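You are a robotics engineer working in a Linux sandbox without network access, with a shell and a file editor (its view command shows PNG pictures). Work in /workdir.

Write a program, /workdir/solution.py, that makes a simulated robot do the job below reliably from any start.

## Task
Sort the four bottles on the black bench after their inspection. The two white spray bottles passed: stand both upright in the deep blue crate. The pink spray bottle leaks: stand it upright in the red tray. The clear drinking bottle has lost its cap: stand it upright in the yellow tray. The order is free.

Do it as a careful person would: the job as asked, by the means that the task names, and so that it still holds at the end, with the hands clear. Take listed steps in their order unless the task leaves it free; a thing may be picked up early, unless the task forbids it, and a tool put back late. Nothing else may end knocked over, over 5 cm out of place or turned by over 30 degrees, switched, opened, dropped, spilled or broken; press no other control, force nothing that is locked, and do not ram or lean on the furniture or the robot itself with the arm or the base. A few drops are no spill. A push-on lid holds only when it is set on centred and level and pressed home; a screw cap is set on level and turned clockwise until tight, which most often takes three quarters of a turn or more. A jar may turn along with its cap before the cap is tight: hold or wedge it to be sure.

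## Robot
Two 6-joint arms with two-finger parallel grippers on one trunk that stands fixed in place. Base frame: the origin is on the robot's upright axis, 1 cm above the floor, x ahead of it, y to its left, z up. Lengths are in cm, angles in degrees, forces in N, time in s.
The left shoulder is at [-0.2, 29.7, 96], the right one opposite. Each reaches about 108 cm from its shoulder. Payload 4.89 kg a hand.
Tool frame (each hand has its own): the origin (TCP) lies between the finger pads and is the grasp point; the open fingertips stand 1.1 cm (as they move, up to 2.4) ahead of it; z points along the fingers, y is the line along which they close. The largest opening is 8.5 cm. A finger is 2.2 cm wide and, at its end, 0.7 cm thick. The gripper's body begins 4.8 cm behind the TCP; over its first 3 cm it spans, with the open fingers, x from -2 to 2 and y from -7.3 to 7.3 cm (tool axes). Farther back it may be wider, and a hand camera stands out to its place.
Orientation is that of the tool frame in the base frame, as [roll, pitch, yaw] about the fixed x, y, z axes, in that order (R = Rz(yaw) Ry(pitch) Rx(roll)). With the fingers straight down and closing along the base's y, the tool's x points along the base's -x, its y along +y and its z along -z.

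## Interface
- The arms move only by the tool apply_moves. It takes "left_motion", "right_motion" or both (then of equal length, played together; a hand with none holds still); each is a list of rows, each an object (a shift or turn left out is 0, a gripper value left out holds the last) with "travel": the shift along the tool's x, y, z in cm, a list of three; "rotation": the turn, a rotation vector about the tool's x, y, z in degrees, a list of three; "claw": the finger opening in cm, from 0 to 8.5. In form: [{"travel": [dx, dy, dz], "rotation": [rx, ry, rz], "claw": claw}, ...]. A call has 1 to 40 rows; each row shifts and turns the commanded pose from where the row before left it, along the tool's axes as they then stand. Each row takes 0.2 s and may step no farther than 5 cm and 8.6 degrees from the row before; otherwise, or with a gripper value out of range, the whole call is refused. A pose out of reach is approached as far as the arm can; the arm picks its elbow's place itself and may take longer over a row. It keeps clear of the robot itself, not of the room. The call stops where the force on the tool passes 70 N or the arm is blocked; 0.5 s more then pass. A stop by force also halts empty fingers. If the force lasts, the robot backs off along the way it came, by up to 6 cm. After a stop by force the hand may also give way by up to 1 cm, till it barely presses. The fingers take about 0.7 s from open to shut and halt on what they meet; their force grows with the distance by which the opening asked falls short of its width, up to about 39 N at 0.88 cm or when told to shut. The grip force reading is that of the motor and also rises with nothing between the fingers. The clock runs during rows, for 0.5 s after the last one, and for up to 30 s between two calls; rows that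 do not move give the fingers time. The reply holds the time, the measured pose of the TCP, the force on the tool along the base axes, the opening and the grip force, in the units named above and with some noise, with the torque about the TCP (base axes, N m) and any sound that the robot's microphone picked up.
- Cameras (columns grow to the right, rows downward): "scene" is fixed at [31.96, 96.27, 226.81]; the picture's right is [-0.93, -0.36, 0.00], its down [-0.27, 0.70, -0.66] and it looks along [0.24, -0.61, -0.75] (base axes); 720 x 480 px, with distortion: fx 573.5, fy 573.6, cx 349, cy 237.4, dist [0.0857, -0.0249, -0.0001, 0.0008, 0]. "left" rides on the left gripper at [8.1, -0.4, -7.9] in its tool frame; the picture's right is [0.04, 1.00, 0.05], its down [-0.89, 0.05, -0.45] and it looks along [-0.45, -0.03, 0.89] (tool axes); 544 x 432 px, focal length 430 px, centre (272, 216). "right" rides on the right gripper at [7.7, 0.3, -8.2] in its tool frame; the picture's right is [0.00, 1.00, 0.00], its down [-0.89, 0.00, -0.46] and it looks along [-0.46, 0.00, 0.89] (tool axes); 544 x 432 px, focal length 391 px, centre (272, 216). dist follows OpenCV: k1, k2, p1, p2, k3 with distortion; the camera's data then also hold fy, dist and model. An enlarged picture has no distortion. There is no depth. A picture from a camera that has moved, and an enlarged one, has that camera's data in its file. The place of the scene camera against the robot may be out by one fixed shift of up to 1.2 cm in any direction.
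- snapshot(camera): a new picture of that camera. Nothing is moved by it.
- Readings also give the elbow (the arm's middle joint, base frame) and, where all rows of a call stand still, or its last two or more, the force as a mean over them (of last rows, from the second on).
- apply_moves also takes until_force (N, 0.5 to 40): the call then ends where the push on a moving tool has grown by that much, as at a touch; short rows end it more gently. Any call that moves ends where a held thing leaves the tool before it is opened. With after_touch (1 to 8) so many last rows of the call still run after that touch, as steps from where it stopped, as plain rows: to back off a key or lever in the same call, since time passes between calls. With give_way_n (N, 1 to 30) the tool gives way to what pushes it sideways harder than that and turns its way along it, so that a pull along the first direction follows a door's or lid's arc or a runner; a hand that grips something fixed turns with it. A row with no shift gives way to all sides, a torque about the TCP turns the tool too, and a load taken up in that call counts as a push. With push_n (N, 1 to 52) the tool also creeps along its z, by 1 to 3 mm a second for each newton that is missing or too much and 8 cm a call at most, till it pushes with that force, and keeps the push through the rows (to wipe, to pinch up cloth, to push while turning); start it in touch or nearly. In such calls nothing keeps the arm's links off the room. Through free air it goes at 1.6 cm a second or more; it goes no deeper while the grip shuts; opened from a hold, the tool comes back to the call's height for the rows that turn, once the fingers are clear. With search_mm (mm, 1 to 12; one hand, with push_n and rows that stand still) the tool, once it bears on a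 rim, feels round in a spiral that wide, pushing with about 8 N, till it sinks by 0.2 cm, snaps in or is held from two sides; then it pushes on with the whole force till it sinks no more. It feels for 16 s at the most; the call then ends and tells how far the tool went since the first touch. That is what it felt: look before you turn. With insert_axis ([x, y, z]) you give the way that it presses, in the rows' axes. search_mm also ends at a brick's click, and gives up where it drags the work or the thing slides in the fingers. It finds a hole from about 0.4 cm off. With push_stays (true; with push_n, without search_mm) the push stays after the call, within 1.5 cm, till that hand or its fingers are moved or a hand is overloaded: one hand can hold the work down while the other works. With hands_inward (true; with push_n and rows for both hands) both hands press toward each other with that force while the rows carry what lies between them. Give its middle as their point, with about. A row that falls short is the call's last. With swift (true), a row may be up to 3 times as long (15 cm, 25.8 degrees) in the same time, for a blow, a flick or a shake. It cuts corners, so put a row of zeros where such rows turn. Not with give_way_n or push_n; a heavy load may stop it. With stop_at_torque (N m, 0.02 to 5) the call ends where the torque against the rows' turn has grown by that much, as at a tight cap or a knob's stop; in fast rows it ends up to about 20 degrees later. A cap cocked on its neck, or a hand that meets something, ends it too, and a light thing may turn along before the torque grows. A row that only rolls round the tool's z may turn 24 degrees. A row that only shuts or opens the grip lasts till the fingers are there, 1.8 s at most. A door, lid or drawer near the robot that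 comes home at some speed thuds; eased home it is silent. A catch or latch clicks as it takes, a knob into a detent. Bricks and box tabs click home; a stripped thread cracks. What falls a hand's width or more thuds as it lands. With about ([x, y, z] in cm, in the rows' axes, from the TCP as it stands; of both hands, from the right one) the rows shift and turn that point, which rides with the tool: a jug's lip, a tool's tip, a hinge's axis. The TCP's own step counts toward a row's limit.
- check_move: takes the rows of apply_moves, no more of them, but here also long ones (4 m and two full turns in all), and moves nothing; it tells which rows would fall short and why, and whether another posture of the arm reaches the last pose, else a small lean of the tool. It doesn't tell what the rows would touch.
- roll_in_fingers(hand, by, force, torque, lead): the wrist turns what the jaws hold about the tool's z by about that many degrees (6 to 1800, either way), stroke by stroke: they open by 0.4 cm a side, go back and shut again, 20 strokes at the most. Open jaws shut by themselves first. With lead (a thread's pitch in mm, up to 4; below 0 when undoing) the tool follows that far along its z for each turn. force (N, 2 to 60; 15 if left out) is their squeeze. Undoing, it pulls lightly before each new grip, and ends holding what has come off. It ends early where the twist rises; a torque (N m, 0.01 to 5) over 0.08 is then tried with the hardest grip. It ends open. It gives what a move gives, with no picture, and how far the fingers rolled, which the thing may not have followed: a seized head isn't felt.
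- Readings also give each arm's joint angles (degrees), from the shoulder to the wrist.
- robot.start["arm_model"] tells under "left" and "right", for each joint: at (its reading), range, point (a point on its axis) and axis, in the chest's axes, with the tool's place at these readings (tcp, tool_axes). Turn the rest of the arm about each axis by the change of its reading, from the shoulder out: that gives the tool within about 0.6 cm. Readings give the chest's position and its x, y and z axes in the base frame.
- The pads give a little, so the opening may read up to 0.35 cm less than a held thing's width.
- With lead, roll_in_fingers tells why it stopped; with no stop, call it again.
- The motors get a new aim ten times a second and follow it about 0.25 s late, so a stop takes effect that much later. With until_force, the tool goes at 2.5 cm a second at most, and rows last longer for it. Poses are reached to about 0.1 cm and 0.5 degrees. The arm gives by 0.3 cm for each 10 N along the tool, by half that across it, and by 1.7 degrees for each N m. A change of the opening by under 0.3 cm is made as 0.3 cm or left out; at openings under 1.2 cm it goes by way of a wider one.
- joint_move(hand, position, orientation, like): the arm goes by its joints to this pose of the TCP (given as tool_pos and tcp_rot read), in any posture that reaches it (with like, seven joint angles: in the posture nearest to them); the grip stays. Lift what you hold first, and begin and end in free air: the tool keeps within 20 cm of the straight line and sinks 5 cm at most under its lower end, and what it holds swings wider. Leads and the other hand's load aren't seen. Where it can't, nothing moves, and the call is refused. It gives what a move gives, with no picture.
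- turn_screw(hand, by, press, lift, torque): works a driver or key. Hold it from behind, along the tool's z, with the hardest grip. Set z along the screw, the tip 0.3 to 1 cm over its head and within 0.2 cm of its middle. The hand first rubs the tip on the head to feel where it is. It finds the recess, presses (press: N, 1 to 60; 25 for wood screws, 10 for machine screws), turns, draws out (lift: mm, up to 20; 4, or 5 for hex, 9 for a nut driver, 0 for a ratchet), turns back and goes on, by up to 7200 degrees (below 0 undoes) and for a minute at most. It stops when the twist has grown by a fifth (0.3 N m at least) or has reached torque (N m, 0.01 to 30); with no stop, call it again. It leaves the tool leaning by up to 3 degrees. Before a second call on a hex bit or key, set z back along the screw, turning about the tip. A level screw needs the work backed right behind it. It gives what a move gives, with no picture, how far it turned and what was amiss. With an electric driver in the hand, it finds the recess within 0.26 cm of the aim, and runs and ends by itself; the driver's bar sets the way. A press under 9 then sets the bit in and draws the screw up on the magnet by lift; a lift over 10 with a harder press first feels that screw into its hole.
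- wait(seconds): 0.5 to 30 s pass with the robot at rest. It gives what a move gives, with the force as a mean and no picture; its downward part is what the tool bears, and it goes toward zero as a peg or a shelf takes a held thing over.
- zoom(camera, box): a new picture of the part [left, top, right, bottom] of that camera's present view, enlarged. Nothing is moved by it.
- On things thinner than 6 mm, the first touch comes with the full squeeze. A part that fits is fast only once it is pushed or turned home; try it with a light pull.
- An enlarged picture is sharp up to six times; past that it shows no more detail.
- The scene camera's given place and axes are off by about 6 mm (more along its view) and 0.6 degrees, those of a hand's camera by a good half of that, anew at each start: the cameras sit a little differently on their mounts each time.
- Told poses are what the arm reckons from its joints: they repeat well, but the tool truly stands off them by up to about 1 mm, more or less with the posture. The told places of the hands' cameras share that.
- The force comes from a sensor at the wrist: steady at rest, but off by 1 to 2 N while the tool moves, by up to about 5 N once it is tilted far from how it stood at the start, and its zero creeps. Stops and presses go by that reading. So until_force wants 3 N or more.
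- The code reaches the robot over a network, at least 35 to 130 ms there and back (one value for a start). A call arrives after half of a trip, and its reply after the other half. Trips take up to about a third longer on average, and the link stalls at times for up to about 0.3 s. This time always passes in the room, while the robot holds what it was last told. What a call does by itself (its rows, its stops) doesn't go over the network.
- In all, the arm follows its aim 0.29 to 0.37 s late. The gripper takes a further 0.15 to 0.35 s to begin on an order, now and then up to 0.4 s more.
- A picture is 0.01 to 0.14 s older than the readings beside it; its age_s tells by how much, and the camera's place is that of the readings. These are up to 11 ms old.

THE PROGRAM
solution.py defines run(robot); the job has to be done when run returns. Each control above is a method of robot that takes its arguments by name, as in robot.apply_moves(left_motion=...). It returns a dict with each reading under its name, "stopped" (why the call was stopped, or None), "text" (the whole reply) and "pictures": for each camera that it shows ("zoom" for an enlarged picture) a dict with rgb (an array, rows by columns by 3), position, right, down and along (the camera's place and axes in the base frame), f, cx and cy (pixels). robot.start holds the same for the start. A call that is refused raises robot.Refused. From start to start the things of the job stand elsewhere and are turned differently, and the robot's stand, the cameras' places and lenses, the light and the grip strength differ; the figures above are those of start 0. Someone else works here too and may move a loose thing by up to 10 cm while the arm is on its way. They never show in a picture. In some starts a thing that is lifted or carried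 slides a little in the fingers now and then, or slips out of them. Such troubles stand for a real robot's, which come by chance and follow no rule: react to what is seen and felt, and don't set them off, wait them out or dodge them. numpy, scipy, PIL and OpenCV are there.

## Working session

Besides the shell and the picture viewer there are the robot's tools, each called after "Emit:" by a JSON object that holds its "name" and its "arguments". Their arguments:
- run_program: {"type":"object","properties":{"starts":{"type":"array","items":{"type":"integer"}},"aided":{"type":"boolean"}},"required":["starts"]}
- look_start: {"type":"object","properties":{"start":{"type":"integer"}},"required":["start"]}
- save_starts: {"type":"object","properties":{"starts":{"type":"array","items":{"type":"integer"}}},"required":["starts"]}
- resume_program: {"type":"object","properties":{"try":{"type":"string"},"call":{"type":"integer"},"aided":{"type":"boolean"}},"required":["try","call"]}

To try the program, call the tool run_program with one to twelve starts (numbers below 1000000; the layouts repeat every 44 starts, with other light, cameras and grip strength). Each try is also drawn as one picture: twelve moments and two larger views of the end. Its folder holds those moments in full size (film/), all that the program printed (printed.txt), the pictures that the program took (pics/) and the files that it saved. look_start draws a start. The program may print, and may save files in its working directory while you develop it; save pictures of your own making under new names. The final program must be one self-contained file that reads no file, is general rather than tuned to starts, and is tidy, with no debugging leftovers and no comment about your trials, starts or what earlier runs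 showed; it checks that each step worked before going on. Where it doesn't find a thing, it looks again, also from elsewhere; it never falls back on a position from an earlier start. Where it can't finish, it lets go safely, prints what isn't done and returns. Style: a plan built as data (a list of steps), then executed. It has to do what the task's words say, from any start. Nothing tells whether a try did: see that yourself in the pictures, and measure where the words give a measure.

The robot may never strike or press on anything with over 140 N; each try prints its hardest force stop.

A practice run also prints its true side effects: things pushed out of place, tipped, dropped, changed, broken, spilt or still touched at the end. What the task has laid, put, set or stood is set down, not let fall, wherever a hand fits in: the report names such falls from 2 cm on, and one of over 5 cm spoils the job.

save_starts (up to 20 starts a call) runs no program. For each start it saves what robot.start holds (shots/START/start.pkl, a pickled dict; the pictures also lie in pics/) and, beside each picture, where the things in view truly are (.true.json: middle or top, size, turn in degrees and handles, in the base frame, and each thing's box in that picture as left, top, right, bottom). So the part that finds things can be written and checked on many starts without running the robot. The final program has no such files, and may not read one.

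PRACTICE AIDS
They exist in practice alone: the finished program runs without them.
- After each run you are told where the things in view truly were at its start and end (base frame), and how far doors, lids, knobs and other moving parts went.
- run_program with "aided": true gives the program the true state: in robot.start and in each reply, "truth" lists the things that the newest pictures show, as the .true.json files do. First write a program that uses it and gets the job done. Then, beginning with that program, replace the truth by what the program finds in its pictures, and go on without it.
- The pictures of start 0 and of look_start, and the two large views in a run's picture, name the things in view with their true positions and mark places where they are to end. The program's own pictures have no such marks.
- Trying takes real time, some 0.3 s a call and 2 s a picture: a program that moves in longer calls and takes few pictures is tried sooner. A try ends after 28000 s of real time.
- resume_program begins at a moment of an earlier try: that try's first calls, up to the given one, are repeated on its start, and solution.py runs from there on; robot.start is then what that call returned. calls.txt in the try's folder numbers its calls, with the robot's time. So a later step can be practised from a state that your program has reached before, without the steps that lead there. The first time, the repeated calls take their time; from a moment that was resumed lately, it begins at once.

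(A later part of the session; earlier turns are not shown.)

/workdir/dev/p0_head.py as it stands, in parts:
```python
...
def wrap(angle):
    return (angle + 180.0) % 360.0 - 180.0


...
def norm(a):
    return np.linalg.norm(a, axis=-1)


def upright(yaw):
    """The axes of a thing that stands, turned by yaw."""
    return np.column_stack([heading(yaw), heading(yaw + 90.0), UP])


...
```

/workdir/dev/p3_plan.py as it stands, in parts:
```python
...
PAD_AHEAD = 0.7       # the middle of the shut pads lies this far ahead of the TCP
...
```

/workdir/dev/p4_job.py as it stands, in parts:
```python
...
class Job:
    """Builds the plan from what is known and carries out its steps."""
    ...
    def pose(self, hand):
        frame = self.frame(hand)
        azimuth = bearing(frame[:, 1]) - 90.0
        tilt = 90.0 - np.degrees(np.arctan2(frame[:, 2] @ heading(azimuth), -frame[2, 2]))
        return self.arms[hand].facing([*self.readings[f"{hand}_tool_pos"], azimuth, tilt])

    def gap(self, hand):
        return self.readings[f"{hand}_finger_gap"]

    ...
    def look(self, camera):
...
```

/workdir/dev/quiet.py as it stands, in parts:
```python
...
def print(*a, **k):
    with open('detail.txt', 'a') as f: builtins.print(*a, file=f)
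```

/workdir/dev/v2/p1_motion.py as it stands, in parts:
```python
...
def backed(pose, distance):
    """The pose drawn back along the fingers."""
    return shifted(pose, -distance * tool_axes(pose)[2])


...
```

```bash
cd /workdir; cat dev/hook.py dev/vlib.py dev/build.sh dev/t_place.py dev/gaps.py dev/det.sh dev/ed.py; ls runs | tail -45
```

```text
# ---- practice-only recorder
import pickle as _pk, time as _time
_run = run
def _note(*a):
    with open('detail.txt', 'a') as f: print(*a, file=f)
_S = {PINK:'pink',WHITE_ORANGE:'w-or',WHITE_TEAL:'w-tl',CLEAR:'clear',CRATE:'crate',RED_TRAY:'red',YELLOW_TRAY:'yel'}
def run(robot):
    import copy
    log = []; cur = [None]; lines = []
    snap = robot.snapshot
    class R:
        Refused = robot.Refused
        start = robot.start
        def __getattr__(s, k): return getattr(robot, k)
        def snapshot(s, camera):
            r = snap(camera=camera); j = cur[0]
            p = dict(r['pictures'][camera]); p['rgb'] = cv2.imencode('.png', p['rgb'])[1]
            log.append(dict(cam=camera, tag=cur[1], pic=p, truth=r.get('truth'), held=j.held and (j.held.bottle, j.held.hand, vars(j.held.grip)),
                 r={k: v for k, v in j.readings.items() if k not in ('pictures', 'truth', 'arm_model')},
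                 corr=copy.deepcopy(j.scene.corrections), bench=copy.deepcopy(vars(j.scene.bench)), belief={n: copy.deepcopy(vars(t)) for n, t in j.scene.things.items()}))
            return r
    def wrapped(name):
        f = getattr(Job, name)
        def g(j, *a):
            cur[:] = [j, name]; t = _time.process_time()
            try:
                out = f(j, *a)
                if name == 'plan' and globals().get('SURVEY_ONLY') and j.surveys and not j.scene.missing(): j.look('scene'); return []
                return out
            except Setback as why:
                if "short" in str(why) or "stopped" in str(why): _note('TEXT', j.readings['text'][:700].replace(chr(10), ' '))
                raise
            finally:
                m = a[0] if a and isinstance(a[0], Move) else None
                dt = _time.process_time() - t
                if m:
                    p = j.pose(m.hand); x = ''
                    tr = [t for t in j.readings.get('truth') or [] if t['name'] in ('spray bottle', 'water bottle')]
                    if tr and name != 'confirm':
                        b = min(tr, key=lambda t: norm(np.array(t['centre'][:2]) - p[:2])); c = np.array([*b['centre'][:2], b['foot_top_z'][0] + m.grip.height])
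                        if b['name'] == 'spray bottle': c += 0.28 * heading(b['yaw'])
                        x = 'off %s tilt %s h %.1f' % (((c - backed(p, -PAD_AHEAD)[:3]) @ upright(p[3])).round(1), b['tilt'], b['foot_top_z'][0] - j.scene.bench.height)
                    if name == 'approach': _note(_S[m.bottle], m.hand, 'h%.1f turn%d tilt%d' % (m.grip.height, m.grip.turn, m.grip.tilt), 'az %d>%d' % (wrap(m.azimuth), m.end_azimuth), m.spot.round(), 'cost %.1f' % m.cost, 'lean', m.end_lean)
                    _note('  ', name, j.readings['clock'], 'pic', len(log), 'gap', j.gap(m.hand), 'F', j.readings[m.hand + '_wrist_force'], 'h %.1f' % (backed(p, -PAD_AHEAD)[2] - j.scene.bench.height - m.grip.height), x)
                elif name in ('plan', 'survey', 'search'): _note(name, a, j.readings['clock'], 'cpu %.1f' % dt, 'missing', [_S[n] for n in j.scene.missing()], [(_S[n], t.foot.round(1), round(t.lean), round(bearing(t.axes[:, 2]))) for n, t in j.scene.things.items() if t.fallen or n in a])
        setattr(Job, name, g)
    for n in 'plan survey search view_from view_scene approach grip lift carry set_down release confirm inspect swing let_go'.split():
        if hasattr(Job, n): wrapped(n)
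    try: _run(R())
    finally: _pk.dump(dict(log=log, start=dict(robot.start)), open('log.pkl', 'wb'))
import sys,time; sys.path.insert(0,'/workdir/dev')
from util import *
_src=''.join(open('/workdir/dev/%s.py'%_f).read() for _f in ('p0_head','p1_motion','p2_vision','p3_plan','p4_job','truth'))
_src=_src.replace("    return min(0.5 + 0.5 * np.mean(body)","    likeness.last=[(round(float(np.mean(k)),2),len(k)) for k in (body,trim,edges)]\n    return min(0.5 + 0.5 * np.mean(body)")
exec(_src)
np.set_printoptions(precision=2,suppress=True,linewidth=200)
SHORT={PINK:'pink',WHITE_ORANGE:'w-or',WHITE_TEAL:'w-tl',CLEAR:'clear',CRATE:'crate',RED_TRAY:'red',YELLOW_TRAY:'yel'}
class Fake:
    Refused=KeyboardInterrupt
    def __init__(s,L): s.start=L['start']
    def snapshot(s,camera): return {'pictures':{camera:s.e['pic']}}
def jobat(L,e):
    j=Job(Fake(L)); j.robot.e=e; j.readings=e['r']; j.scene.corrections={k:v.copy() for k,v in e['corr'].items()}
    j.scene.bench=Bench(**e['bench']); j.scene.things={n:Thing(**t) for n,t in e['belief'].items()}
    if e['held']:
        g=e['held'][2]; j.held=Move(e['held'][0],e['held'][1],Grip(**g) if 'sag' in g else min(grips_for(e['held'][0]),key=lambda k:abs(k.height-g['height'])+abs(k.tilt-g['tilt'])+abs(k.turn-g['turn'])),0,None,0,0)
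    return j
def mkview(L,e,corr=None):
    j=jobat(L,e)
    if corr: j.scene.corrections=corr
    v=j.look(e['cam']); v.rgb=e['pic']['rgb']
    if 'dist' in e['pic']: v.rgb=cv2.undistort(v.rgb,np.vstack([np.column_stack([np.diag(v.focal), v.centre]), UP]),e['pic']['dist'])
    return v
PAL=np.array([(60,0,60),(30,30,30),(128,128,128),(255,255,255),(0,140,0),(255,150,200),(255,0,0),(255,128,0),(255,255,0),(0,200,200),(0,0,255),(150,100,50)],np.uint8)[:,::-1]
def draw(v,things,reach=1.0,s=1,lab=False,only=None,text=''):
    im=cv2.resize(np.ascontiguousarray(PAL[v.labels] if lab else v.rgb[:,:,::-1]),None,fx=s,fy=s,interpolation=cv2.INTER_NEAREST if lab else cv2.INTER_CUBIC)
    for n,t in things.items():
        if not in_sight(t,v) or only not in(None,n): continue
        P,N,d,w=find_edges(t,v,blocks_without(things,n),reach)[:4]
        for p,q,ww in zip(v.project(P),v.project(P+N*d[:,None]),w):
            cv2.circle(im,tuple(((p+.5)*s).astype(int).tolist()),1,(255,0,255) if ww>0.3 else (0,0,255),-1)
            if ww>0.3: cv2.line(im,tuple(((p+.5)*s).astype(int).tolist()),tuple(((q+.5)*s).astype(int).tolist()),(255,255,0),1)
    cv2.putText(im,text,(5,18),0,.55,(255,255,0),2)
    return im
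#!/bin/bash
cd /workdir; cat dev/{p0_head,p1_motion,p2_vision,p3_plan,p4_job}.py > solution.py
for f in "$@"; do cat dev/$f.py >> solution.py; done
python3 -c "import solution"; wc -l solution.py
exec(open('/workdir/dev/vlib.py').read())
for d in sys.argv[1:]:
    L=pickle.load(open(d+'/log.pkl','rb')); G=L['log']; out=[]
    for i,e in enumerate(G[:-2]):
        if e['tag']=='confirm' and e['cam']!='scene':
            j=jobat(L,e); p=j.pose(e['cam']); S=j.scene.things; T=jobat(L,G[i+2]).scene.things
            n=min([k for k in GOALS if k in S],key=lambda k:norm(S[k].to_base([0,0,19])-backed(p,-10)[:3]))
            if n in T: o=(T[n].foot-S[n].foot)@upright(p[3]); out.append('%s%d(%.1f %.1f)'%(SHORT[n][-2:],round(p[4]),o[0],o[1]))
            else: out.append(SHORT[n]+' LOST')
    print(d[5:],*out)
import sys,re
for d in sys.argv[1:]:
    out=[]
    for l in open(d+'/detail.txt'):
        w=l.split()
        if w[0] in('pink','w-or','w-tl','clear'): out.append('| '+w[0][:1 if w[0][0]!='w' else 4].replace('w-','')+w[2][1:3]+'/'+w[4][4:])
        elif w[0] in('grip','lift','carry','swing','set_down'):
            g=float(w[5])
            if w[0]=='grip' or abs(g-last)>0.02: out.append(('' if w[0]=='grip' else w[0][0])+('OUT' if w[0]!='grip' and g>last+1 and g<8.2 else 'T' if g>8.2 else '%.2f'%g))
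            last=g
            if w[0]=='set_down' and 'h' in w: out.append('h'+w[w.index('h')+1])
    print(d[5:].replace('_start','.'),' '.join(out))
#!/bin/bash
# compact trace
sed -E 's/ F \[[^,]*,[^,]*, ([^]]*)\]/ F\1/; s/ pic / p/; s/ gap / g/; s/array//g; s/ cpu [0-9.]+//; s/missing //; s/ lean 0.0//; s/white spray bottle with the //; s/  +/ /g' $1/detail.txt | grep -v '^ release' | awk '/^ /{printf "|%s", $0; next}{printf "\n%s", $0}END{print ""}' | sed -E 's/\| (approach|confirm) ([0-9]+)\.[0-9] (p[0-9]+)[^|]*/|\1 \2 \3/g; s/\| (grip|lift|carry|set_down|swing) [0-9.]+ p[0-9]+/|\1/g'
def edit(f, *pairs):
    s = open('/workdir/dev/' + f).read()
    for a, b in zip(pairs[::2], pairs[1::2]):
        if isinstance(a, tuple):
            assert s.count(a[0]) == 1, (s.count(a[0]), a[0])
            i = s.index(a[0]); k = s.index(a[1], i) if a[1] else len(s)
            s = s[:i] + b + s[k:]
        else:
            assert s.count(a) == 1, (s.count(a), a)
            s = s.replace(a, b)
    open('/workdir/dev/' + f, 'w').write(s)
019_start44
019_start51
019_start53
019_start55
019_start56
019_start57
019_start58
019_start59
019_start60
019_start62
019_start63
019_start69
020_start20
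020_start22
020_start23
020_start26
020_start27
020_start29
020_start30
020_start31
020_start32
020_start65
020_start68
020_start72
021_start27
022_start22
022_start65
022_start68
022_start89
022_start90
022_start91
022_start92
022_start93
022_start94
022_start95
022_start96
022_start97
023_start100
023_start102
023_start103
023_start104
023_start105
023_start91
023_start98
023_start99
```

```bash
cd /workdir; python3 dev/gaps.py runs/022* runs/023*; python3 dev/t_place.py runs/022* runs/023*; sed -n 135,150p runs/023_start105/calls.txt | cut -c1-200
```

```text
022.22 | p19/30 3.10 l3.02 h0.5 | p19/23 3.24 l3.13 c3.02 h0.8 | tl19/30 3.10 l3.02 h0.6 | or19/30 3.10 h0.1 | or19/30 3.10 h0.5 | c19/36 2.77 l2.74 h0.7
022.65 | c19/55 2.96 l2.72 h0.9 | tl19/30 3.08 c3.04 h1.0 | or19/37 3.12 l3.29 h2.2 | or19/30 3.08 c3.04 h0.6 | p19/23 | p19/23 3.04 c3.00 h0.7
022.68 | tl19/37 3.19 s3.15 h0.1 | tl19/37 3.13 c3.09 h0.6 | or25/78 2.39 l2.35 s2.39 h3.3 | or19/30 3.09 l3.32 c3.28 h2.5 | p19/23 3.09 h0.3 | c19/45 2.73 h0.5
022.89 | or19/30 3.16 c3.04 h0.5 | tl19/37 3.13 c3.08 h0.4 | tl19/30 3.13 c3.04 h0.9 | p19/23 3.08 l2.99 h0.8 | c19/20 2.64 lOUT | c19/20 2.60 h0.6
022.90 | or19/16 3.00 h0.1 | or19/30 3.12 h0.3 | p19/23 3.12 h0.4 | tl25/42 2.40 h-0.0 | tl19/30 3.25 h0.4 | c19/28 2.60 h0.6
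022.91 | or19/23 3.04 h-0.0 | or19/30 3.08 h0.5 | tl19/30 | tl19/30 | tl19/37 | tl19/23 | tl19/37 | tl19/23 | tl19/30 | tl19/37 | tl19/23 | tl25/42 2.40 h2.3 | p19/23 3.08 l3.28 c3.24 h2.6 | c19/45 2.72 l2.56 c2.52 h2.6
022.92 | or19/30 3.16 l3.12 h0.4 | tl19/16 3.08 h0.0 | tl19/30 3.08 h0.5 | c19/36 2.72 h0.7 | p19/37 3.28 l3.12 h0.2 | p19/16 3.08 h0.3
022.93 | tl19/30 3.08 h0.5 | or19/30 3.08 h0.4 | p19/37 3.12 h0.5 | c19/28 2.64 h0.7
022.94 | tl19/37 3.12 h0.6 | p19/16 3.07 h0.4 | or25/78 2.40 h0.1 | or19/37 3.17 s3.12 h0.7 | c19/45 2.72 lOUT | c19/36 2.69 h0.7
022.95 | tl19/30 3.07 h0.5 | c19/55 3.17 l2.69 h1.1 | p19/37 3.36 l3.17 h0.3 | p19/30 3.20 l3.07 h0.6 | or19/23 3.07 h0.5
022.96 | tl19/30 3.08 h0.2 | c19/55 2.87 l2.75 h0.6 | or19/30 3.08 h-0.1 | or19/30 3.08 h0.1 | p19/37 3.20 h0.5
022.97 | or19/37 3.32 l3.13 c3.08 h1.1 | tl19/23 3.08 l3.24 h3.0 | p19/23 3.08 h0.4 | c19/36 2.89 l2.73 h0.9
023.100 | tl19/23 | tl19/23 3.07 c3.04 h0.9 | or19/30 | or19/23 3.07 cOUT | or19/-25 3.04 h-16.4 | or19/10 3.04 h0.3 | or19/16 3.04 c2.99 h0.6 | or19/30 3.07 c3.04 h0.8 | p19/23 3.07 h0.5 | c19/55 2.99 l2.67 h1.0
023.102 | or19/30 | or19/23 3.08 h0.5 | p19/37 3.45 l3.15 h0.3 | p19/30 3.08 h0.5 | tl19/30 3.04 h0.2 | tl19/30 3.13 h0.5 | c19/36 2.71 h0.7
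023.103 | c19/45 | tl25/58 | tl25/42 2.52 h0.2 | tl19/37 3.53 l3.13 h0.8 | p19/23 3.76 l3.09 h0.5 | or19/30 3.04 h0.3 | or19/30 3.19 l3.13 h0.6 | c19/36 2.75 l2.73 h0.7
023.104 | or19/30 | or19/30 3.12 c3.08 h0.5 | c19/45 3.00 h0.6 | tl19/37 3.16 l3.12 h0.5 | p25/58 2.40 h0.2 | p19/23 3.12 c3.08 h0.4
023.105 | tl19/30 | or19/37 3.31 l3.28 c3.24 h2.9 | or19/30 3.08 h0.5 | p19/16 3.08 c3.01 h0.3 | p19/16 3.08 s3.01 h0.9 | tl19/30 3.08 c3.04 s3.01 h1.2 | c19/55 3.04 l2.68 c2.65 h1.4
023.91 | or19/23 | or19/23 3.08 c3.04 h0.1 | or19/30 3.08 h0.6 | tl19/30 | tl19/30 | tl19/37 3.12 c3.08 h0.8 | p19/23 3.08 l3.32 h2.6 | c19/45 2.76 l2.72 c2.68 h0.8
023.98 | tl19/30 | tl19/37 3.12 h0.7 | or19/30 3.12 c3.08 s3.04 h1.0 | c19/36 2.68 h0.7 | p19/30 3.04 h1.0
023.99 | tl25/58 | tl25/78 2.40 h2.6 | tl19/23 3.12 c3.08 s3.00 h0.9 | p19/23 3.08 h0.4 | or19/16 3.08 lOUT | or19/23 3.08 h0.1 | or19/30 3.08 l3.31 c3.24 h2.7 | c19/45 2.71 cOUT | c19/36 2.76 h0.6
022_start22 nk30(-0.8 0.4) nk23(-0.1 0.1) tl30(-0.2 0.1) or30(-0.2 -0.1) or30(-0.3 0.1) ar36(-0.2 0.0)
022_start65 ar55(0.2 -0.2) tl30(-1.8 -0.2) or37(-0.6 0.4) or30(-1.3 -0.2) nk23(-0.7 -0.0)
022_start68 tl37(-0.3 -0.1) tl37(-1.6 -0.4) or78(-0.4 0.4) or30(-1.7 -0.5) nk23(0.0 0.0) ar45(0.0 0.1)
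022_start89 or30(-1.3 -0.3) tl37(-2.6 -0.7) tl30(-3.7 -1.0) nk23(-1.3 -0.4) ar20(-0.0 0.2)
022_start90 or16(0.2 -0.2) or30(0.4 -0.2) nk23(-0.3 -0.0) tl42(-0.0 -0.1) tl30(0.0 -0.2) ar28(-0.1 -0.2)
022_start91 or23(-0.1 0.0) or30(-0.2 -0.0) tl42(0.2 -0.2) nk23(-2.4 -0.5) ar45(-0.3 -0.1)
022_start92 or30(0.1 -0.1) tl16(-0.3 -0.1) tl30(-0.2 -0.2) ar36(-0.1 0.2) nk37(0.1 -0.1) nk16(0.1 -0.1)
022_start93 tl30(-0.3 -0.1) or30(-0.0 -0.1) nk37(-0.2 -0.1) ar28(0.1 -0.1)
022_start94 tl37(-0.2 -0.1) nk16(-0.2 -0.0) or78(0.1 -0.2) or37(-1.7 -0.0) ar36(-0.0 -0.2)
022_start95 tl30(-0.1 -0.0) ar55(-0.2 -0.0) nk37(-0.1 -0.1) nk30(-0.2 -0.1) or23(0.0 0.1)
022_start96 tl30(0.5 -0.2) ar55(-0.1 0.2) or30(-0.0 0.0) or30(-0.1 -0.2) nk37(-0.0 0.0)
022_start97 or37(-2.6 0.4) tl23(-3.2 -0.7) nk23(-0.6 0.0) ar36(-0.0 -0.1)
023_start100 tl23(-1.5 -0.2) or65(0.1 0.1) or10(1.7 -0.2) or16(-1.3 0.3) or30(-1.2 0.3) nk23(0.3 -0.0) ar55(0.0 -0.1)
023_start102 or23(0.0 0.0) nk37(0.0 -0.1) nk30(-0.2 0.1) tl30(-0.4 0.1) tl30(-0.4 0.1) ar36(0.0 0.0)
023_start103 tl42(0.1 0.1) tl37(-0.2 0.2) nk23(0.1 0.5) or30(-0.4 0.0) or30(-0.3 -0.1) ar36(-0.4 -0.1)
023_start104 or30(-0.3 0.1) ar45(0.2 0.2) tl37(-0.4 0.1) nk58(0.1 0.0) nk23(0.2 -0.0)
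023_start105 or37(-1.1 0.1) or30(-0.3 0.3) nk16(0.1 -0.0) nk16(0.2 -0.1) w-tl LOST ar55(0.1 -0.1)
023_start91 or23(-0.2 -0.0) or30(-0.2 0.1) tl37(-3.0 0.6) nk23(-1.3 -0.6) ar45(0.1 -0.4)
023_start98 tl37(-0.6 -0.0) or30(-1.8 0.4) ar36(0.1 0.1) nk30(-1.4 0.1)
023_start99 tl78(-0.1 0.1) tl23(-0.4 -0.1) nk23(0.2 -0.1) or23(0.0 -0.2) or30(-2.5 0.2) ar36(0.2 -0.0)
135 322.8 s snapshot
136 323.0 s snapshot
137 325.2 s apply_moves
138 325.4 s snapshot
139 328.9 s apply_moves
140 330.7 s apply_moves
141 333.6 s apply_moves
142 342.5 s apply_moves
143 345.4 s apply_moves
144 345.6 s snapshot
145 356.3 s apply_moves
146 357.8 s apply_moves
147 360.8 s apply_moves
148 360.9 s snapshot
149 361.0 s snapshot
150 363.5 s apply_moves
```

```bash
cd /workdir; cat > dev/lean.py <<'EOF'


# ---- practice-only: lean data
_send = Job.send
def _send2(j, hand, rows, **o):
    try: return _send(j, hand, rows, **o)
    finally:
        p = j.pose(hand)
        tr = [t for t in j.readings.get('truth') or [] if t['name'] in ('spray bottle', 'water bottle')]
        if tr:
            b = min(tr, key=lambda t: norm(np.array(t['centre'][:2]) - p[:2]))
            if norm(np.array(b['centre'][:2]) - p[:2]) < 13 and p[2] - b['centre'][2] < 20:
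                with open('lean.txt', 'a') as f:
                    U = upright(p[3])
                    print(j.readings['clock'], hand[0], 'held' if j.held else '----', 'tilt %.0f' % p[4], 'gap', j.gap(hand), 'T', (np.array(j.readings[hand + '_torque']) @ U).round(3), 'F', (np.array(j.readings[hand + '_wrist_force']) @ U).round(1),
                      'c', ((np.array(b['centre']) - backed(p, -PAD_AHEAD)[:3]) @ U).round(1), 'lean', b['tilt'], 'yaw', round(wrap(b.get('yaw', 0) - p[3])), file=f)
Job.send = _send2
_carry = Job.carry
def _carry2(j, move):
    _carry(j, move); j.look(move.hand)
Job.carry = _carry2
EOF
dev/build.sh lean hook; cat dev/truth.py | head -30
```

```text
1765 solution.py
def truth_things(lst, prev=None):
    """dev only: the truth list as Things"""
    def mk(name,t):
        yaw=t['yaw']+(180 if name in (PINK,WHITE_ORANGE,WHITE_TEAL) else 0)
        foot=np.array([*t['centre'][:2],t['foot_top_z'][0]])
        if name in (PINK,WHITE_ORANGE,WHITE_TEAL): foot=foot-0.28*heading(yaw)
        th=Thing(name,foot,upright(yaw))
        if name==CRATE: th.scale=np.array(t['size'])/SIZES[CRATE]
        th.tilt=t['tilt']
        return th
    out={}
    groups={'spray bottle':[PINK,WHITE_ORANGE,WHITE_TEAL],'parts tray':[RED_TRAY,YELLOW_TRAY],'grey tote':[CRATE],'water bottle':[CLEAR]}
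    for k,names in groups.items():
        ts=[t for t in lst if t['name']==k]
        if len(ts)==len(names):
            for n,t in zip(names,ts): out[n]=mk(n,t)
        elif prev:
            import itertools
            ns=min(itertools.combinations(names,len(ts)),key=lambda c:sum(norm(prev[n].foot[:2]-t['centre'][:2]) for n,t in zip(c,ts)))
            for n,t in zip(ns,ts): out[n]=mk(n,t)
    return out
def truth_bench(th):
    P=np.array([t.foot for t in th.values()])
    def width(a):
        d=P@heading(float(a));return np.ptp(d)
    a=min(range(-20,60),key=width) if th[CRATE].foot[1]>65 else 0
    d=P@heading(float(a));mid=(d.max()+d.min())/2 if np.ptp(d)>45 else d.min()+22
    b=Bench(P[0,2],float(a),mid-31,mid+31)
    g=np.array([heading(float(a))*u+heading(a+90.)*v+UP*b.height for u in np.arange(b.front+10,b.back-9,5) for v in np.arange(-40,25,5)])
    blocks=[k for n in CONTAINERS for k in [block(th[n].foot,th[n].yaw,th[n].size/2)]]
```

Emit:
{"name": "run_program", "arguments": {"starts": [89,97,105], "aided": true}}

```text
start 89: the program ran to its end; ended at 356 s after 158 calls; force stops 0; side effects: none; picture: runs/024_start89/film.png
truly, at the start (base frame, cm): spray bottle middle [64.5, -7.2, 112.2], turned 49.0 degrees; parts tray middle [48.2, 24.4, 101.5], turned -87.0 degrees; spray bottle middle [43.8, -18.0, 112.2], turned -157.0 degrees; grey tote middle [82.4, 43.7, 108.1], turned 174.0 degrees; spray bottle middle [73.7, -30.2, 112.2], turned -58.0 degrees; water bottle middle [97.4, 5.8, 109.4], turned 168.0 degrees; parts tray middle [89.8, -26.4, 101.5], turned 82.0 degrees; second spray bottle trigger middle [47.2, -16.6, 121.2], turned to -0.0 degrees (shut 0.0, open 20.0); spray bottle trigger middle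 [62.1, -10.0, 121.2], turned to -0.0 degrees (shut 0.0, open 20.0); third spray bottle trigger middle [71.8, -27.1, 121.2], turned to -0.0 degrees (shut 0.0, open 20.0)
truly, at the end (base frame, cm): spray bottle middle [48.2, 24.1, 112.6], turned 105.0 degrees; parts tray middle [48.2, 24.4, 101.5], turned -87.0 degrees; spray bottle middle [87.6, 37.9, 112.6], turned -140.0 degrees; grey tote middle [82.4, 43.7, 108.1], turned 174.0 degrees; spray bottle middle [81.3, 48.6, 112.6], turned -62.0 degrees; water bottle middle [89.3, -28.2, 109.8], turned 107.0 degrees; parts tray middle [89.8, -26.4, 101.5], turned 82.0 degrees; tool holder middle [44.6, -58.1, 106.8], turned -114.0 degrees; spray bottle trigger middle [49.1, 20.6, 121.7], turned to -0.0 degrees (shut 0.0, open 20.0)
truly, parts that move: second spray bottle trigger turns from 0 (shut) to 20 (open) degrees: -0 at the start, -0 to -0 on the way, -0 at the end; spray bottle trigger turns from 0 (shut) to 20 (open) degrees: -0 at the start, -0 to -0 on the way, -0 at the end; third spray bottle trigger turns from 0 (shut) to 20 (open) degrees: -0 at the start, -0 to -0 on the way, -0 at the end
Setback in step 'confirm': the white spray bottle with the teal collar is not where it should be
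All four bottles stand where they belong.

start 97: the program ran to its end; ended at 275 s after 126 calls; force stops 0; side effects: none; picture: runs/024_start97/film.png
truly, at the start (base frame, cm): spray bottle middle [47.0, -26.7, 111.7], turned 137.0 degrees; parts tray middle [64.5, 5.6, 101.0], turned 104.0 degrees; spray bottle middle [80.3, 8.3, 111.7], turned 125.0 degrees; grey tote middle [76.9, 35.7, 107.4], turned -4.0 degrees; spray bottle middle [53.3, -19.4, 111.7], turned -161.0 degrees; water bottle middle [97.1, -2.3, 108.9], turned -113.0 degrees; parts tray middle [72.3, -40.3, 101.0], turned 90.0 degrees; spray bottle trigger middle [49.7, -29.2, 120.7], turned to -0.0 degrees (shut 0.0, open 20.0); third spray bottle trigger middle [56.7, -18.2, 120.7], turned to -0.0 degrees (shut 0.0, open 20.0)
truly, at the end (base frame, cm): spray bottle middle [62.9, 6.1, 112.1], turned -94.0 degrees; parts tray middle [64.5, 5.6, 101.0], turned 104.0 degrees; spray bottle middle [88.1, 34.6, 112.1], turned 89.0 degrees; grey tote middle [76.9, 35.7, 107.4], turned -4.0 degrees; spray bottle middle [74.7, 30.1, 112.1], turned -142.0 degrees; water bottle middle [72.0, -40.3, 109.3], turned -94.0 degrees; parts tray middle [72.3, -40.3, 101.0], turned 90.0 degrees
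truly, parts that move: spray bottle trigger turns from 0 (shut) to 20 (open) degrees: -0 at the start, -0 to -0 on the way, -0 at the end; third spray bottle trigger turns from 0 (shut) to 20 (open) degrees: -0 at the start, -0 to -0 on the way, -0 at the end; second spray bottle trigger turns from 0 (shut) to 20 (open) degrees: -0 at the start, -0 to -0 on the way, -0 at the end
All four bottles stand where they belong.

start 105: the program ran to its end; ended at 396 s after 182 calls; force stops 0; side effects: none; picture: runs/024_start105/film.png
truly, at the start (base frame, cm): spray bottle middle [54.8, -13.4, 112.5], turned -109.0 degrees; parts tray middle [95.8, -22.7, 101.7], turned -100.0 degrees; spray bottle middle [68.8, -46.1, 112.5], turned 94.0 degrees; grey tote middle [91.0, 27.6, 107.6], turned -176.0 degrees; spray bottle middle [69.7, 3.0, 112.5], turned -159.0 degrees; water bottle middle [67.6, -9.6, 109.6], turned 96.0 degrees; parts tray middle [53.1, 8.0, 101.7], turned -6.0 degrees; spray bottle trigger middle [56.0, -9.9, 121.5], turned to -0.0 degrees (shut 0.0, open 20.0); third spray bottle trigger middle [73.1, 4.3, 121.5], turned to -0.0 degrees (shut 0.0, open 20.0)
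truly, at the end (base frame, cm): spray bottle middle [95.4, -22.5, 112.9], turned -93.0 degrees; parts tray middle [95.8, -22.7, 101.7], turned -100.0 degrees; spray bottle middle [83.7, 20.7, 112.9], turned 24.0 degrees; grey tote middle [91.0, 27.6, 107.6], turned -176.0 degrees; spray bottle middle [88.3, 33.7, 112.9], turned -60.0 degrees; water bottle middle [55.0, 7.8, 110.0], turned 120.0 degrees; parts tray middle [53.1, 8.0, 101.7], turned -6.0 degrees; tool holder middle [47.9, -57.3, 106.8], turned -89.0 degrees; tool holder middle [44.6, -66.9, 107.0], turned -124.0 degrees
truly, parts that move: spray bottle trigger turns from 0 (shut) to 20 (open) degrees: -0 at the start, -0 to -0 on the way, -0 at the end; third spray bottle trigger turns from 0 (shut) to 20 (open) degrees: -0 at the start, -0 to -0 on the way, -0 at the end; second spray bottle trigger turns from 0 (shut) to 20 (open) degrees: -0 at the start, -0 to -0 on the way, -0 at the end
Setback in step 'lift': the clear drinking bottle slipped out of the fingers
All four bottles stand where they belong.
```

```bash
cd /workdir; sed -E 's/ +/ /g; s/\[ /[/g' runs/024_start89/lean.txt | grep -v 'gap 8' | cut -c1-130 | head -70
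```

```text
105.3 l ---- tilt 30 gap 4.73 T [-0.123 -0.415 -0.24 ] F [0.6 1.6 -3.4] c [8.5 0. -10.8] lean 0 yaw -90
107.5 l ---- tilt 30 gap 4.73 T [-0.086 -0.393 -0.15 ] F [0.9 0.8 -3.4] c [4.2 0.4 -8.3] lean 0 yaw -94
110.9 l ---- tilt 30 gap 4.73 T [-0.085 -0.396 -0.17 ] F [1. 1. -3.6] c [-0.2 0.3 -5.8] lean 0 yaw -95
112.9 l ---- tilt 30 gap 3.16 T [-0.094 -0.436 -0.12 ] F [0.6 1.3 -3.5] c [-0.2 0.3 -5.8] lean 0 yaw -95
115.8 l held tilt 30 gap 3.16 T [-0.126 -0.431 -0.23 ] F [1.6 1.3 -12.2] c [-0.2 0.3 -5.7] lean 1 yaw -95
124.6 l held tilt 30 gap 3.16 T [0.012 -0.138 0.06 ] F [2.9 -0.8 -11.1] c [-0.2 0.3 -5.8] lean 0 yaw -95
127.7 l held tilt 30 gap 3.16 T [-0.042 -0.269 -0.04 ] F [2.5 0. -11.6] c [-0.2 0.2 -5.7] lean 0 yaw -95
139.1 l held tilt 30 gap 3.16 T [-0.049 -0.163 -0.09 ] F [2.4 0.6 -9.2] c [-0.2 0.2 -5.8] lean 0 yaw -95
140.6 l ---- tilt 30 gap 4.73 T [-0.056 -0.212 -0.08 ] F [2.7 0.1 -3.3] c [-0.2 0.3 -5.8] lean 0 yaw -95
143.6 l ---- tilt 30 gap 4.73 T [-0.035 -0.248 -0.08 ] F [2.7 0.1 -3.6] c [8.4 0.4 -10.9] lean 0 yaw -95
152.6 r ---- tilt 37 gap 4.73 T [0.247 -0.094 0.35 ] F [-0.4 -2.4 -0.4] c [8. 0.3 -11.8] lean 0 yaw -90
154.8 r ---- tilt 37 gap 4.73 T [0.244 0.046 0.35 ] F [0. -2.4 0.3] c [4.1 0.3 -8.9] lean 0 yaw -87
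158.2 r ---- tilt 37 gap 4.73 T [0.263 -0.103 0.34 ] F [-0.5 -2.8 -0.3] c [0.1 0.2 -5.8] lean 0 yaw -88
159.8 r ---- tilt 37 gap 3.13 T [0.427 -0.139 0.4 ] F [-0.1 -3.2 -0.1] c [0.1 0.2 -5.8] lean 0 yaw -89
162.7 r held tilt 37 gap 3.13 T [0.221 -0.056 0.27 ] F [-0.9 -1.9 -8.2] c [0.1 0.2 -5.7] lean 0 yaw -89
171.2 r held tilt 37 gap 3.08 T [0.3 0.099 0.31 ] F [1.4 -2.7 -8.2] c [-0.3 0.2 -6. ] lean 6 yaw -85
175.4 r held tilt 37 gap 3.04 T [0.31 -0.019 0.32 ] F [1.5 -2.4 -6.5] c [-0.6 0.3 -6.1] lean 11 yaw -85
176.9 r ---- tilt 37 gap 4.73 T [0.24 0.101 0.27 ] F [0.9 -2.2 0.1] c [-1.6 0.6 -6.1] lean 7 yaw -87
179.7 r ---- tilt 37 gap 4.61 T [0.45 0.021 0.27 ] F [1.4 -2.1 -8.4] c [-1. -1.3 -7.4] lean 13 yaw -88
182.2 r ---- tilt 37 gap 4.64 T [0.459 0.122 0.32 ] F [2.1 -2.8 -8.3] c [-0.8 -1.2 -7.5] lean 13 yaw -88
220.4 l ---- tilt 30 gap 4.73 T [0.135 -0.093 0.3 ] F [2.3 -2.6 -2.4] c [8.8 0.6 -11.1] lean 0 yaw -89
222.6 l ---- tilt 30 gap 4.73 T [0.091 -0.093 0.26 ] F [2.6 -2.2 -2.5] c [4.3 0.3 -8.3] lean 0 yaw -85
226.1 l ---- tilt 30 gap 4.73 T [0.123 -0.104 0.26 ] F [2.4 -2.2 -2.4] c [-0.1 0.3 -5.7] lean 0 yaw -87
227.6 l ---- tilt 30 gap 3.08 T [0.178 -0.138 0.27 ] F [1.9 -0.7 -2.4] c [-0.1 0.3 -5.7] lean 0 yaw -87
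230.4 l held tilt 30 gap 3.08 T [0.1 -0.07 0.22] F [2.7 -2.2 -10.3] c [-0.1 0.3 -5.7] lean 0 yaw -87
239.2 l held tilt 30 gap 3.04 T [0.339 -0.033 0.58 ] F [0.4 -4.8 -9. ] c [-0.3 0.2 -5.8] lean 4 yaw -85
241.7 l held tilt 30 gap 3.04 T [0.275 -0.264 0.47 ] F [-2.8 -3.9 -8.6] c [-0.4 0.2 -5.9] lean 4 yaw -85
253.2 l held tilt 30 gap 3.04 T [0.211 -0.215 0.48 ] F [-2. -4. -5.9] c [-0.4 0.2 -5.8] lean 4 yaw -85
254.5 l ---- tilt 30 gap 4.67 T [0.315 -0.194 0.49 ] F [-3.2 -3.9 0. ] c [-1.3 0.4 -5.9] lean 1 yaw -92
257.3 l ---- tilt 30 gap 4.67 T [0.319 -0.208 0.47 ] F [-2.2 -3.6 -0.5] c [7.1 0.3 -10.8] lean 0 yaw -92
262.6 l ---- tilt 23 gap 4.67 T [-0.026 -0.31 0. ] F [2.5 -0.4 -3.3] c [9.4 -0.3 -9.8] lean 0 yaw 95
264.8 l ---- tilt 23 gap 4.67 T [0.016 -0.313 0.11 ] F [2.3 -1.3 -3.4] c [4.6 -0. -7.6] lean 0 yaw 89
268.3 l ---- tilt 23 gap 4.67 T [0.016 -0.205 0.12 ] F [2.9 -1.2 -2.9] c [0. -0.2 -5.7] lean 0 yaw 89
269.7 l ---- tilt 23 gap 3.04 T [-0.034 -0.166 0.15 ] F [3.5 -0.6 -2.1] c [-0. -0.2 -5.7] lean 0 yaw 89
272.6 l held tilt 23 gap 3.04 T [0.03 -0.208 0.16 ] F [3.1 -1.4 -11.2] c [0. -0.2 -5.7] lean 1 yaw 89
278.7 l held tilt 23 gap 3.04 T [0.26 -0.111 0.58 ] F [-0.6 -4.4 -9. ] c [-0. -0.2 -5.7] lean 0 yaw 88
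285.2 l held tilt 23 gap 3.04 T [0.22 -0.069 0.55 ] F [-0.7 -3.7 -4.5] c [-0. -0.2 -5.7] lean 0 yaw 88
286.7 l ---- tilt 23 gap 4.67 T [0.271 -0.187 0.6 ] F [-0.8 -4.6 -1.4] c [-0. -0.2 -5.7] lean 0 yaw 88
289.7 l ---- tilt 23 gap 4.67 T [0.257 -0.162 0.59 ] F [-0.6 -4.5 -1.3] c [9.1 -0.2 -9.7] lean 0 yaw 90
301.2 r ---- tilt 20 gap 7.0 T [0.187 -0.236 0.42 ] F [-1.1 -2.5 -1.2] c [9.5 -0. -12.8] lean 0 yaw 138
303.5 r ---- tilt 20 gap 7.0 T [0.177 -0.253 0.45 ] F [-1.1 -2.6 -1.3] c [4.8 0. -11.2] lean 0 yaw 138
307.0 r ---- tilt 20 gap 7.0 T [0.168 -0.189 0.42 ] F [-0.5 -2.5 -1.1] c [0.1 0. -9.5] lean 0 yaw 138
308.7 r ---- tilt 20 gap 2.64 T [0.143 -0.152 0.45 ] F [-0.4 -2.3 -1. ] c [0.1 -0. -9.5] lean 0 yaw 138
311.1 r held tilt 20 gap 2.64 T [0.178 -0.172 0.41 ] F [-0.5 -2.4 -6.4] c [0. 0. -9.5] lean 0 yaw 138
317.7 r held tilt 20 gap 2.64 T [0.038 0.034 0. ] F [2. -0.3 -6.5] c [0. 0.1 -9.5] lean 0 yaw 137
322.8 r held tilt 20 gap 2.64 T [0.074 0.171 -0.01 ] F [2.1 0.1 -3.3] c [0. 0.1 -9.5] lean 1 yaw 137
324.6 r ---- tilt 20 gap 7.04 T [0.093 0.1 0.09 ] F [2.5 -0.9 -0.8] c [-0. 0.2 -9.5] lean 0 yaw 137
327.7 r ---- tilt 20 gap 7.04 T [0.076 0.009 0.01 ] F [2.6 -0.3 -1.3] c [9.3 0.1 -12.8] lean 0 yaw 137
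```

```bash
cd /workdir; sed -E 's/ +/ /g; s/\[ /[/g' runs/024_start89/lean.txt | awk '$1>180 && $1<221' | cut -c1-130; dev/det.sh runs/024_start89 | cut -c1-330; ls runs/024_start89 runs/024_start89/film; awk '$2>170 && $2<222' runs/024_start89/calls.txt | tr '\n' ';'
```

```text
182.2 r ---- tilt 37 gap 4.64 T [0.459 0.122 0.32 ] F [2.1 -2.8 -8.3] c [-0.8 -1.2 -7.5] lean 13 yaw -88
220.4 l ---- tilt 30 gap 4.73 T [0.135 -0.093 0.3 ] F [2.3 -2.6 -2.4] c [8.8 0.6 -11.1] lean 0 yaw -89

plan () 0.0 ['pink', 'w-or', 'w-tl', 'clear', 'crate', 'red', 'yel'] []
survey () 65.6 [] []
plan () 65.6 [] []
w-or left h19.1 turn90 tilt30 az -67>-45 [87. 37. 99.] cost 6.3|approach 107 p25|grip g3.16 F-3.5 h -0.0 off [-0.2 -0. -0.2] tilt 0 h -0.2|lift g3.16 F-12.2 h 7.4 off [-0.2 0. -0.2] tilt 1 h 7.2|carry g3.16 F-11.6 h 25.6 off [-0.2 -0.1 -0.2] tilt 0 h 25.4|set_down g3.16 F-9.2 h 0.4 off [-0.2 -0. -0.2] tilt 0 h 0.2|confirm 143 p2
w-tl right h19.1 turn90 tilt37 az 31>0 [70. 15. 99.] cost 4.1|approach 154 p32|grip g3.13 F-0.1 h -0.0 off [ 0.2 -0. -0.2] tilt 0 h -0.2|lift g3.13 F-8.2 h 7.4 off [ 0.1 -0.1 -0.1] tilt 0 h 7.3|carry g3.08 F-8.2 h 7.5 off [-0.2 -0.1 -0.6] tilt 6 h 6.9|set_down g3.04 F-6.5 h 0.5 off [-0.6 0. -0.9] tilt 11 h -0.4|confirm 179 p36
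plan () 179.7 ['w-tl'] []
search ('teal collar',) 203.1 [] [('w-tl', ([54.7, -8.2, 98.8]), 0, -140)]
plan () 203.1 [] []
w-tl left h19.1 turn90 tilt30 az -17>30 [83. 49. 99.] cost 8.4|approach 222 p43|grip g3.08 F-2.4 h -0.1 off [-0.1 -0. -0.1] tilt 0 h -0.2|lift g3.08 F-10.3 h 7.4 off [-0.1 -0. -0.1] tilt 0 h 7.3|carry g3.04 F-8.6 h 26.0 off [-0.3 -0. -0.4] tilt 4 h 25.7|set_down g3.04 F-5.9 h 0.5 off [-0.4 -0.1 -0.3] tilt 4 h 0.2|confirm 257 p47
pink left h19.1 turn90 tilt23 az -40>15 [48. 24. 99.] cost 3.2|approach 264 p50|grip g3.04 F-2.1 h -0.1 off [-0. 0.1 -0.1] tilt 0 h -0.2|lift g3.04 F-11.2 h 7.4 off [ 0.1 0.1 -0.2] tilt 1 h 7.2|carry g3.04 F-9.0 h 13.0 off [-0. 0. -0.1] tilt 0 h 12.9|set_down g3.04 F-4.5 h 0.3 off [ 0. 0.1 -0.1] tilt 0 h 0.2|confirm 289 p54
clear right h19.8 turn0 tilt20 az 30>-30 [ 89. -28. 99.] cost 15.5|approach 303 p57|grip g2.64 F-1.0 h 0.2 off [ 0.1 -0. -0.4] tilt 0 h -0.2|lift g2.64 F-6.4 h 4.6 off [ 0. 0. -0.3] tilt 0 h 4.3|carry g2.64 F-6.5 h 10.1 off [ 0. 0.1 -0.4] tilt 0 h 9.7|set_down g2.64 F-3.3 h 0.6 off [ 0. 0.1 -0.4] tilt 1 h 0.2|confirm 327 p61
plan () 327.7 [] []
plan () 355.2 [] []
runs/024_start89:
calls.txt
detail.txt
film
film.png
lean.txt
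log.pkl
pics
printed.txt
solution.py

runs/024_start89/film:
00_0s.png
01_27s.png
02_45s.png
03_66s.png
04_113s.png
05_144s.png
06_180s.png
07_214s.png
08_254s.png
09_279s.png
10_318s.png
11_356s.png
74 171.2 s apply_moves;75 171.2 s snapshot;76 171.5 s snapshot;77 175.4 s apply_moves;78 176.9 s apply_moves;79 179.7 s apply_moves;80 179.7 s snapshot;81 179.8 s snapshot;82 182.2 s apply_moves;83 186.9 s apply_moves;84 188.5 s apply_moves;85 191.5 s apply_moves;86 191.6 s snapshot;87 194.7 s apply_moves;88 196.5 s apply_moves;89 200.5 s apply_moves;90 200.6 s snapshot;91 203.1 s apply_moves;92 203.1 s snapshot;93 203.2 s snapshot;94 214.1 s apply_moves;95 216.2 s apply_moves;96 220.4 s apply_moves;97 220.4 s snapshot;98 220.5 s snapshot;
```

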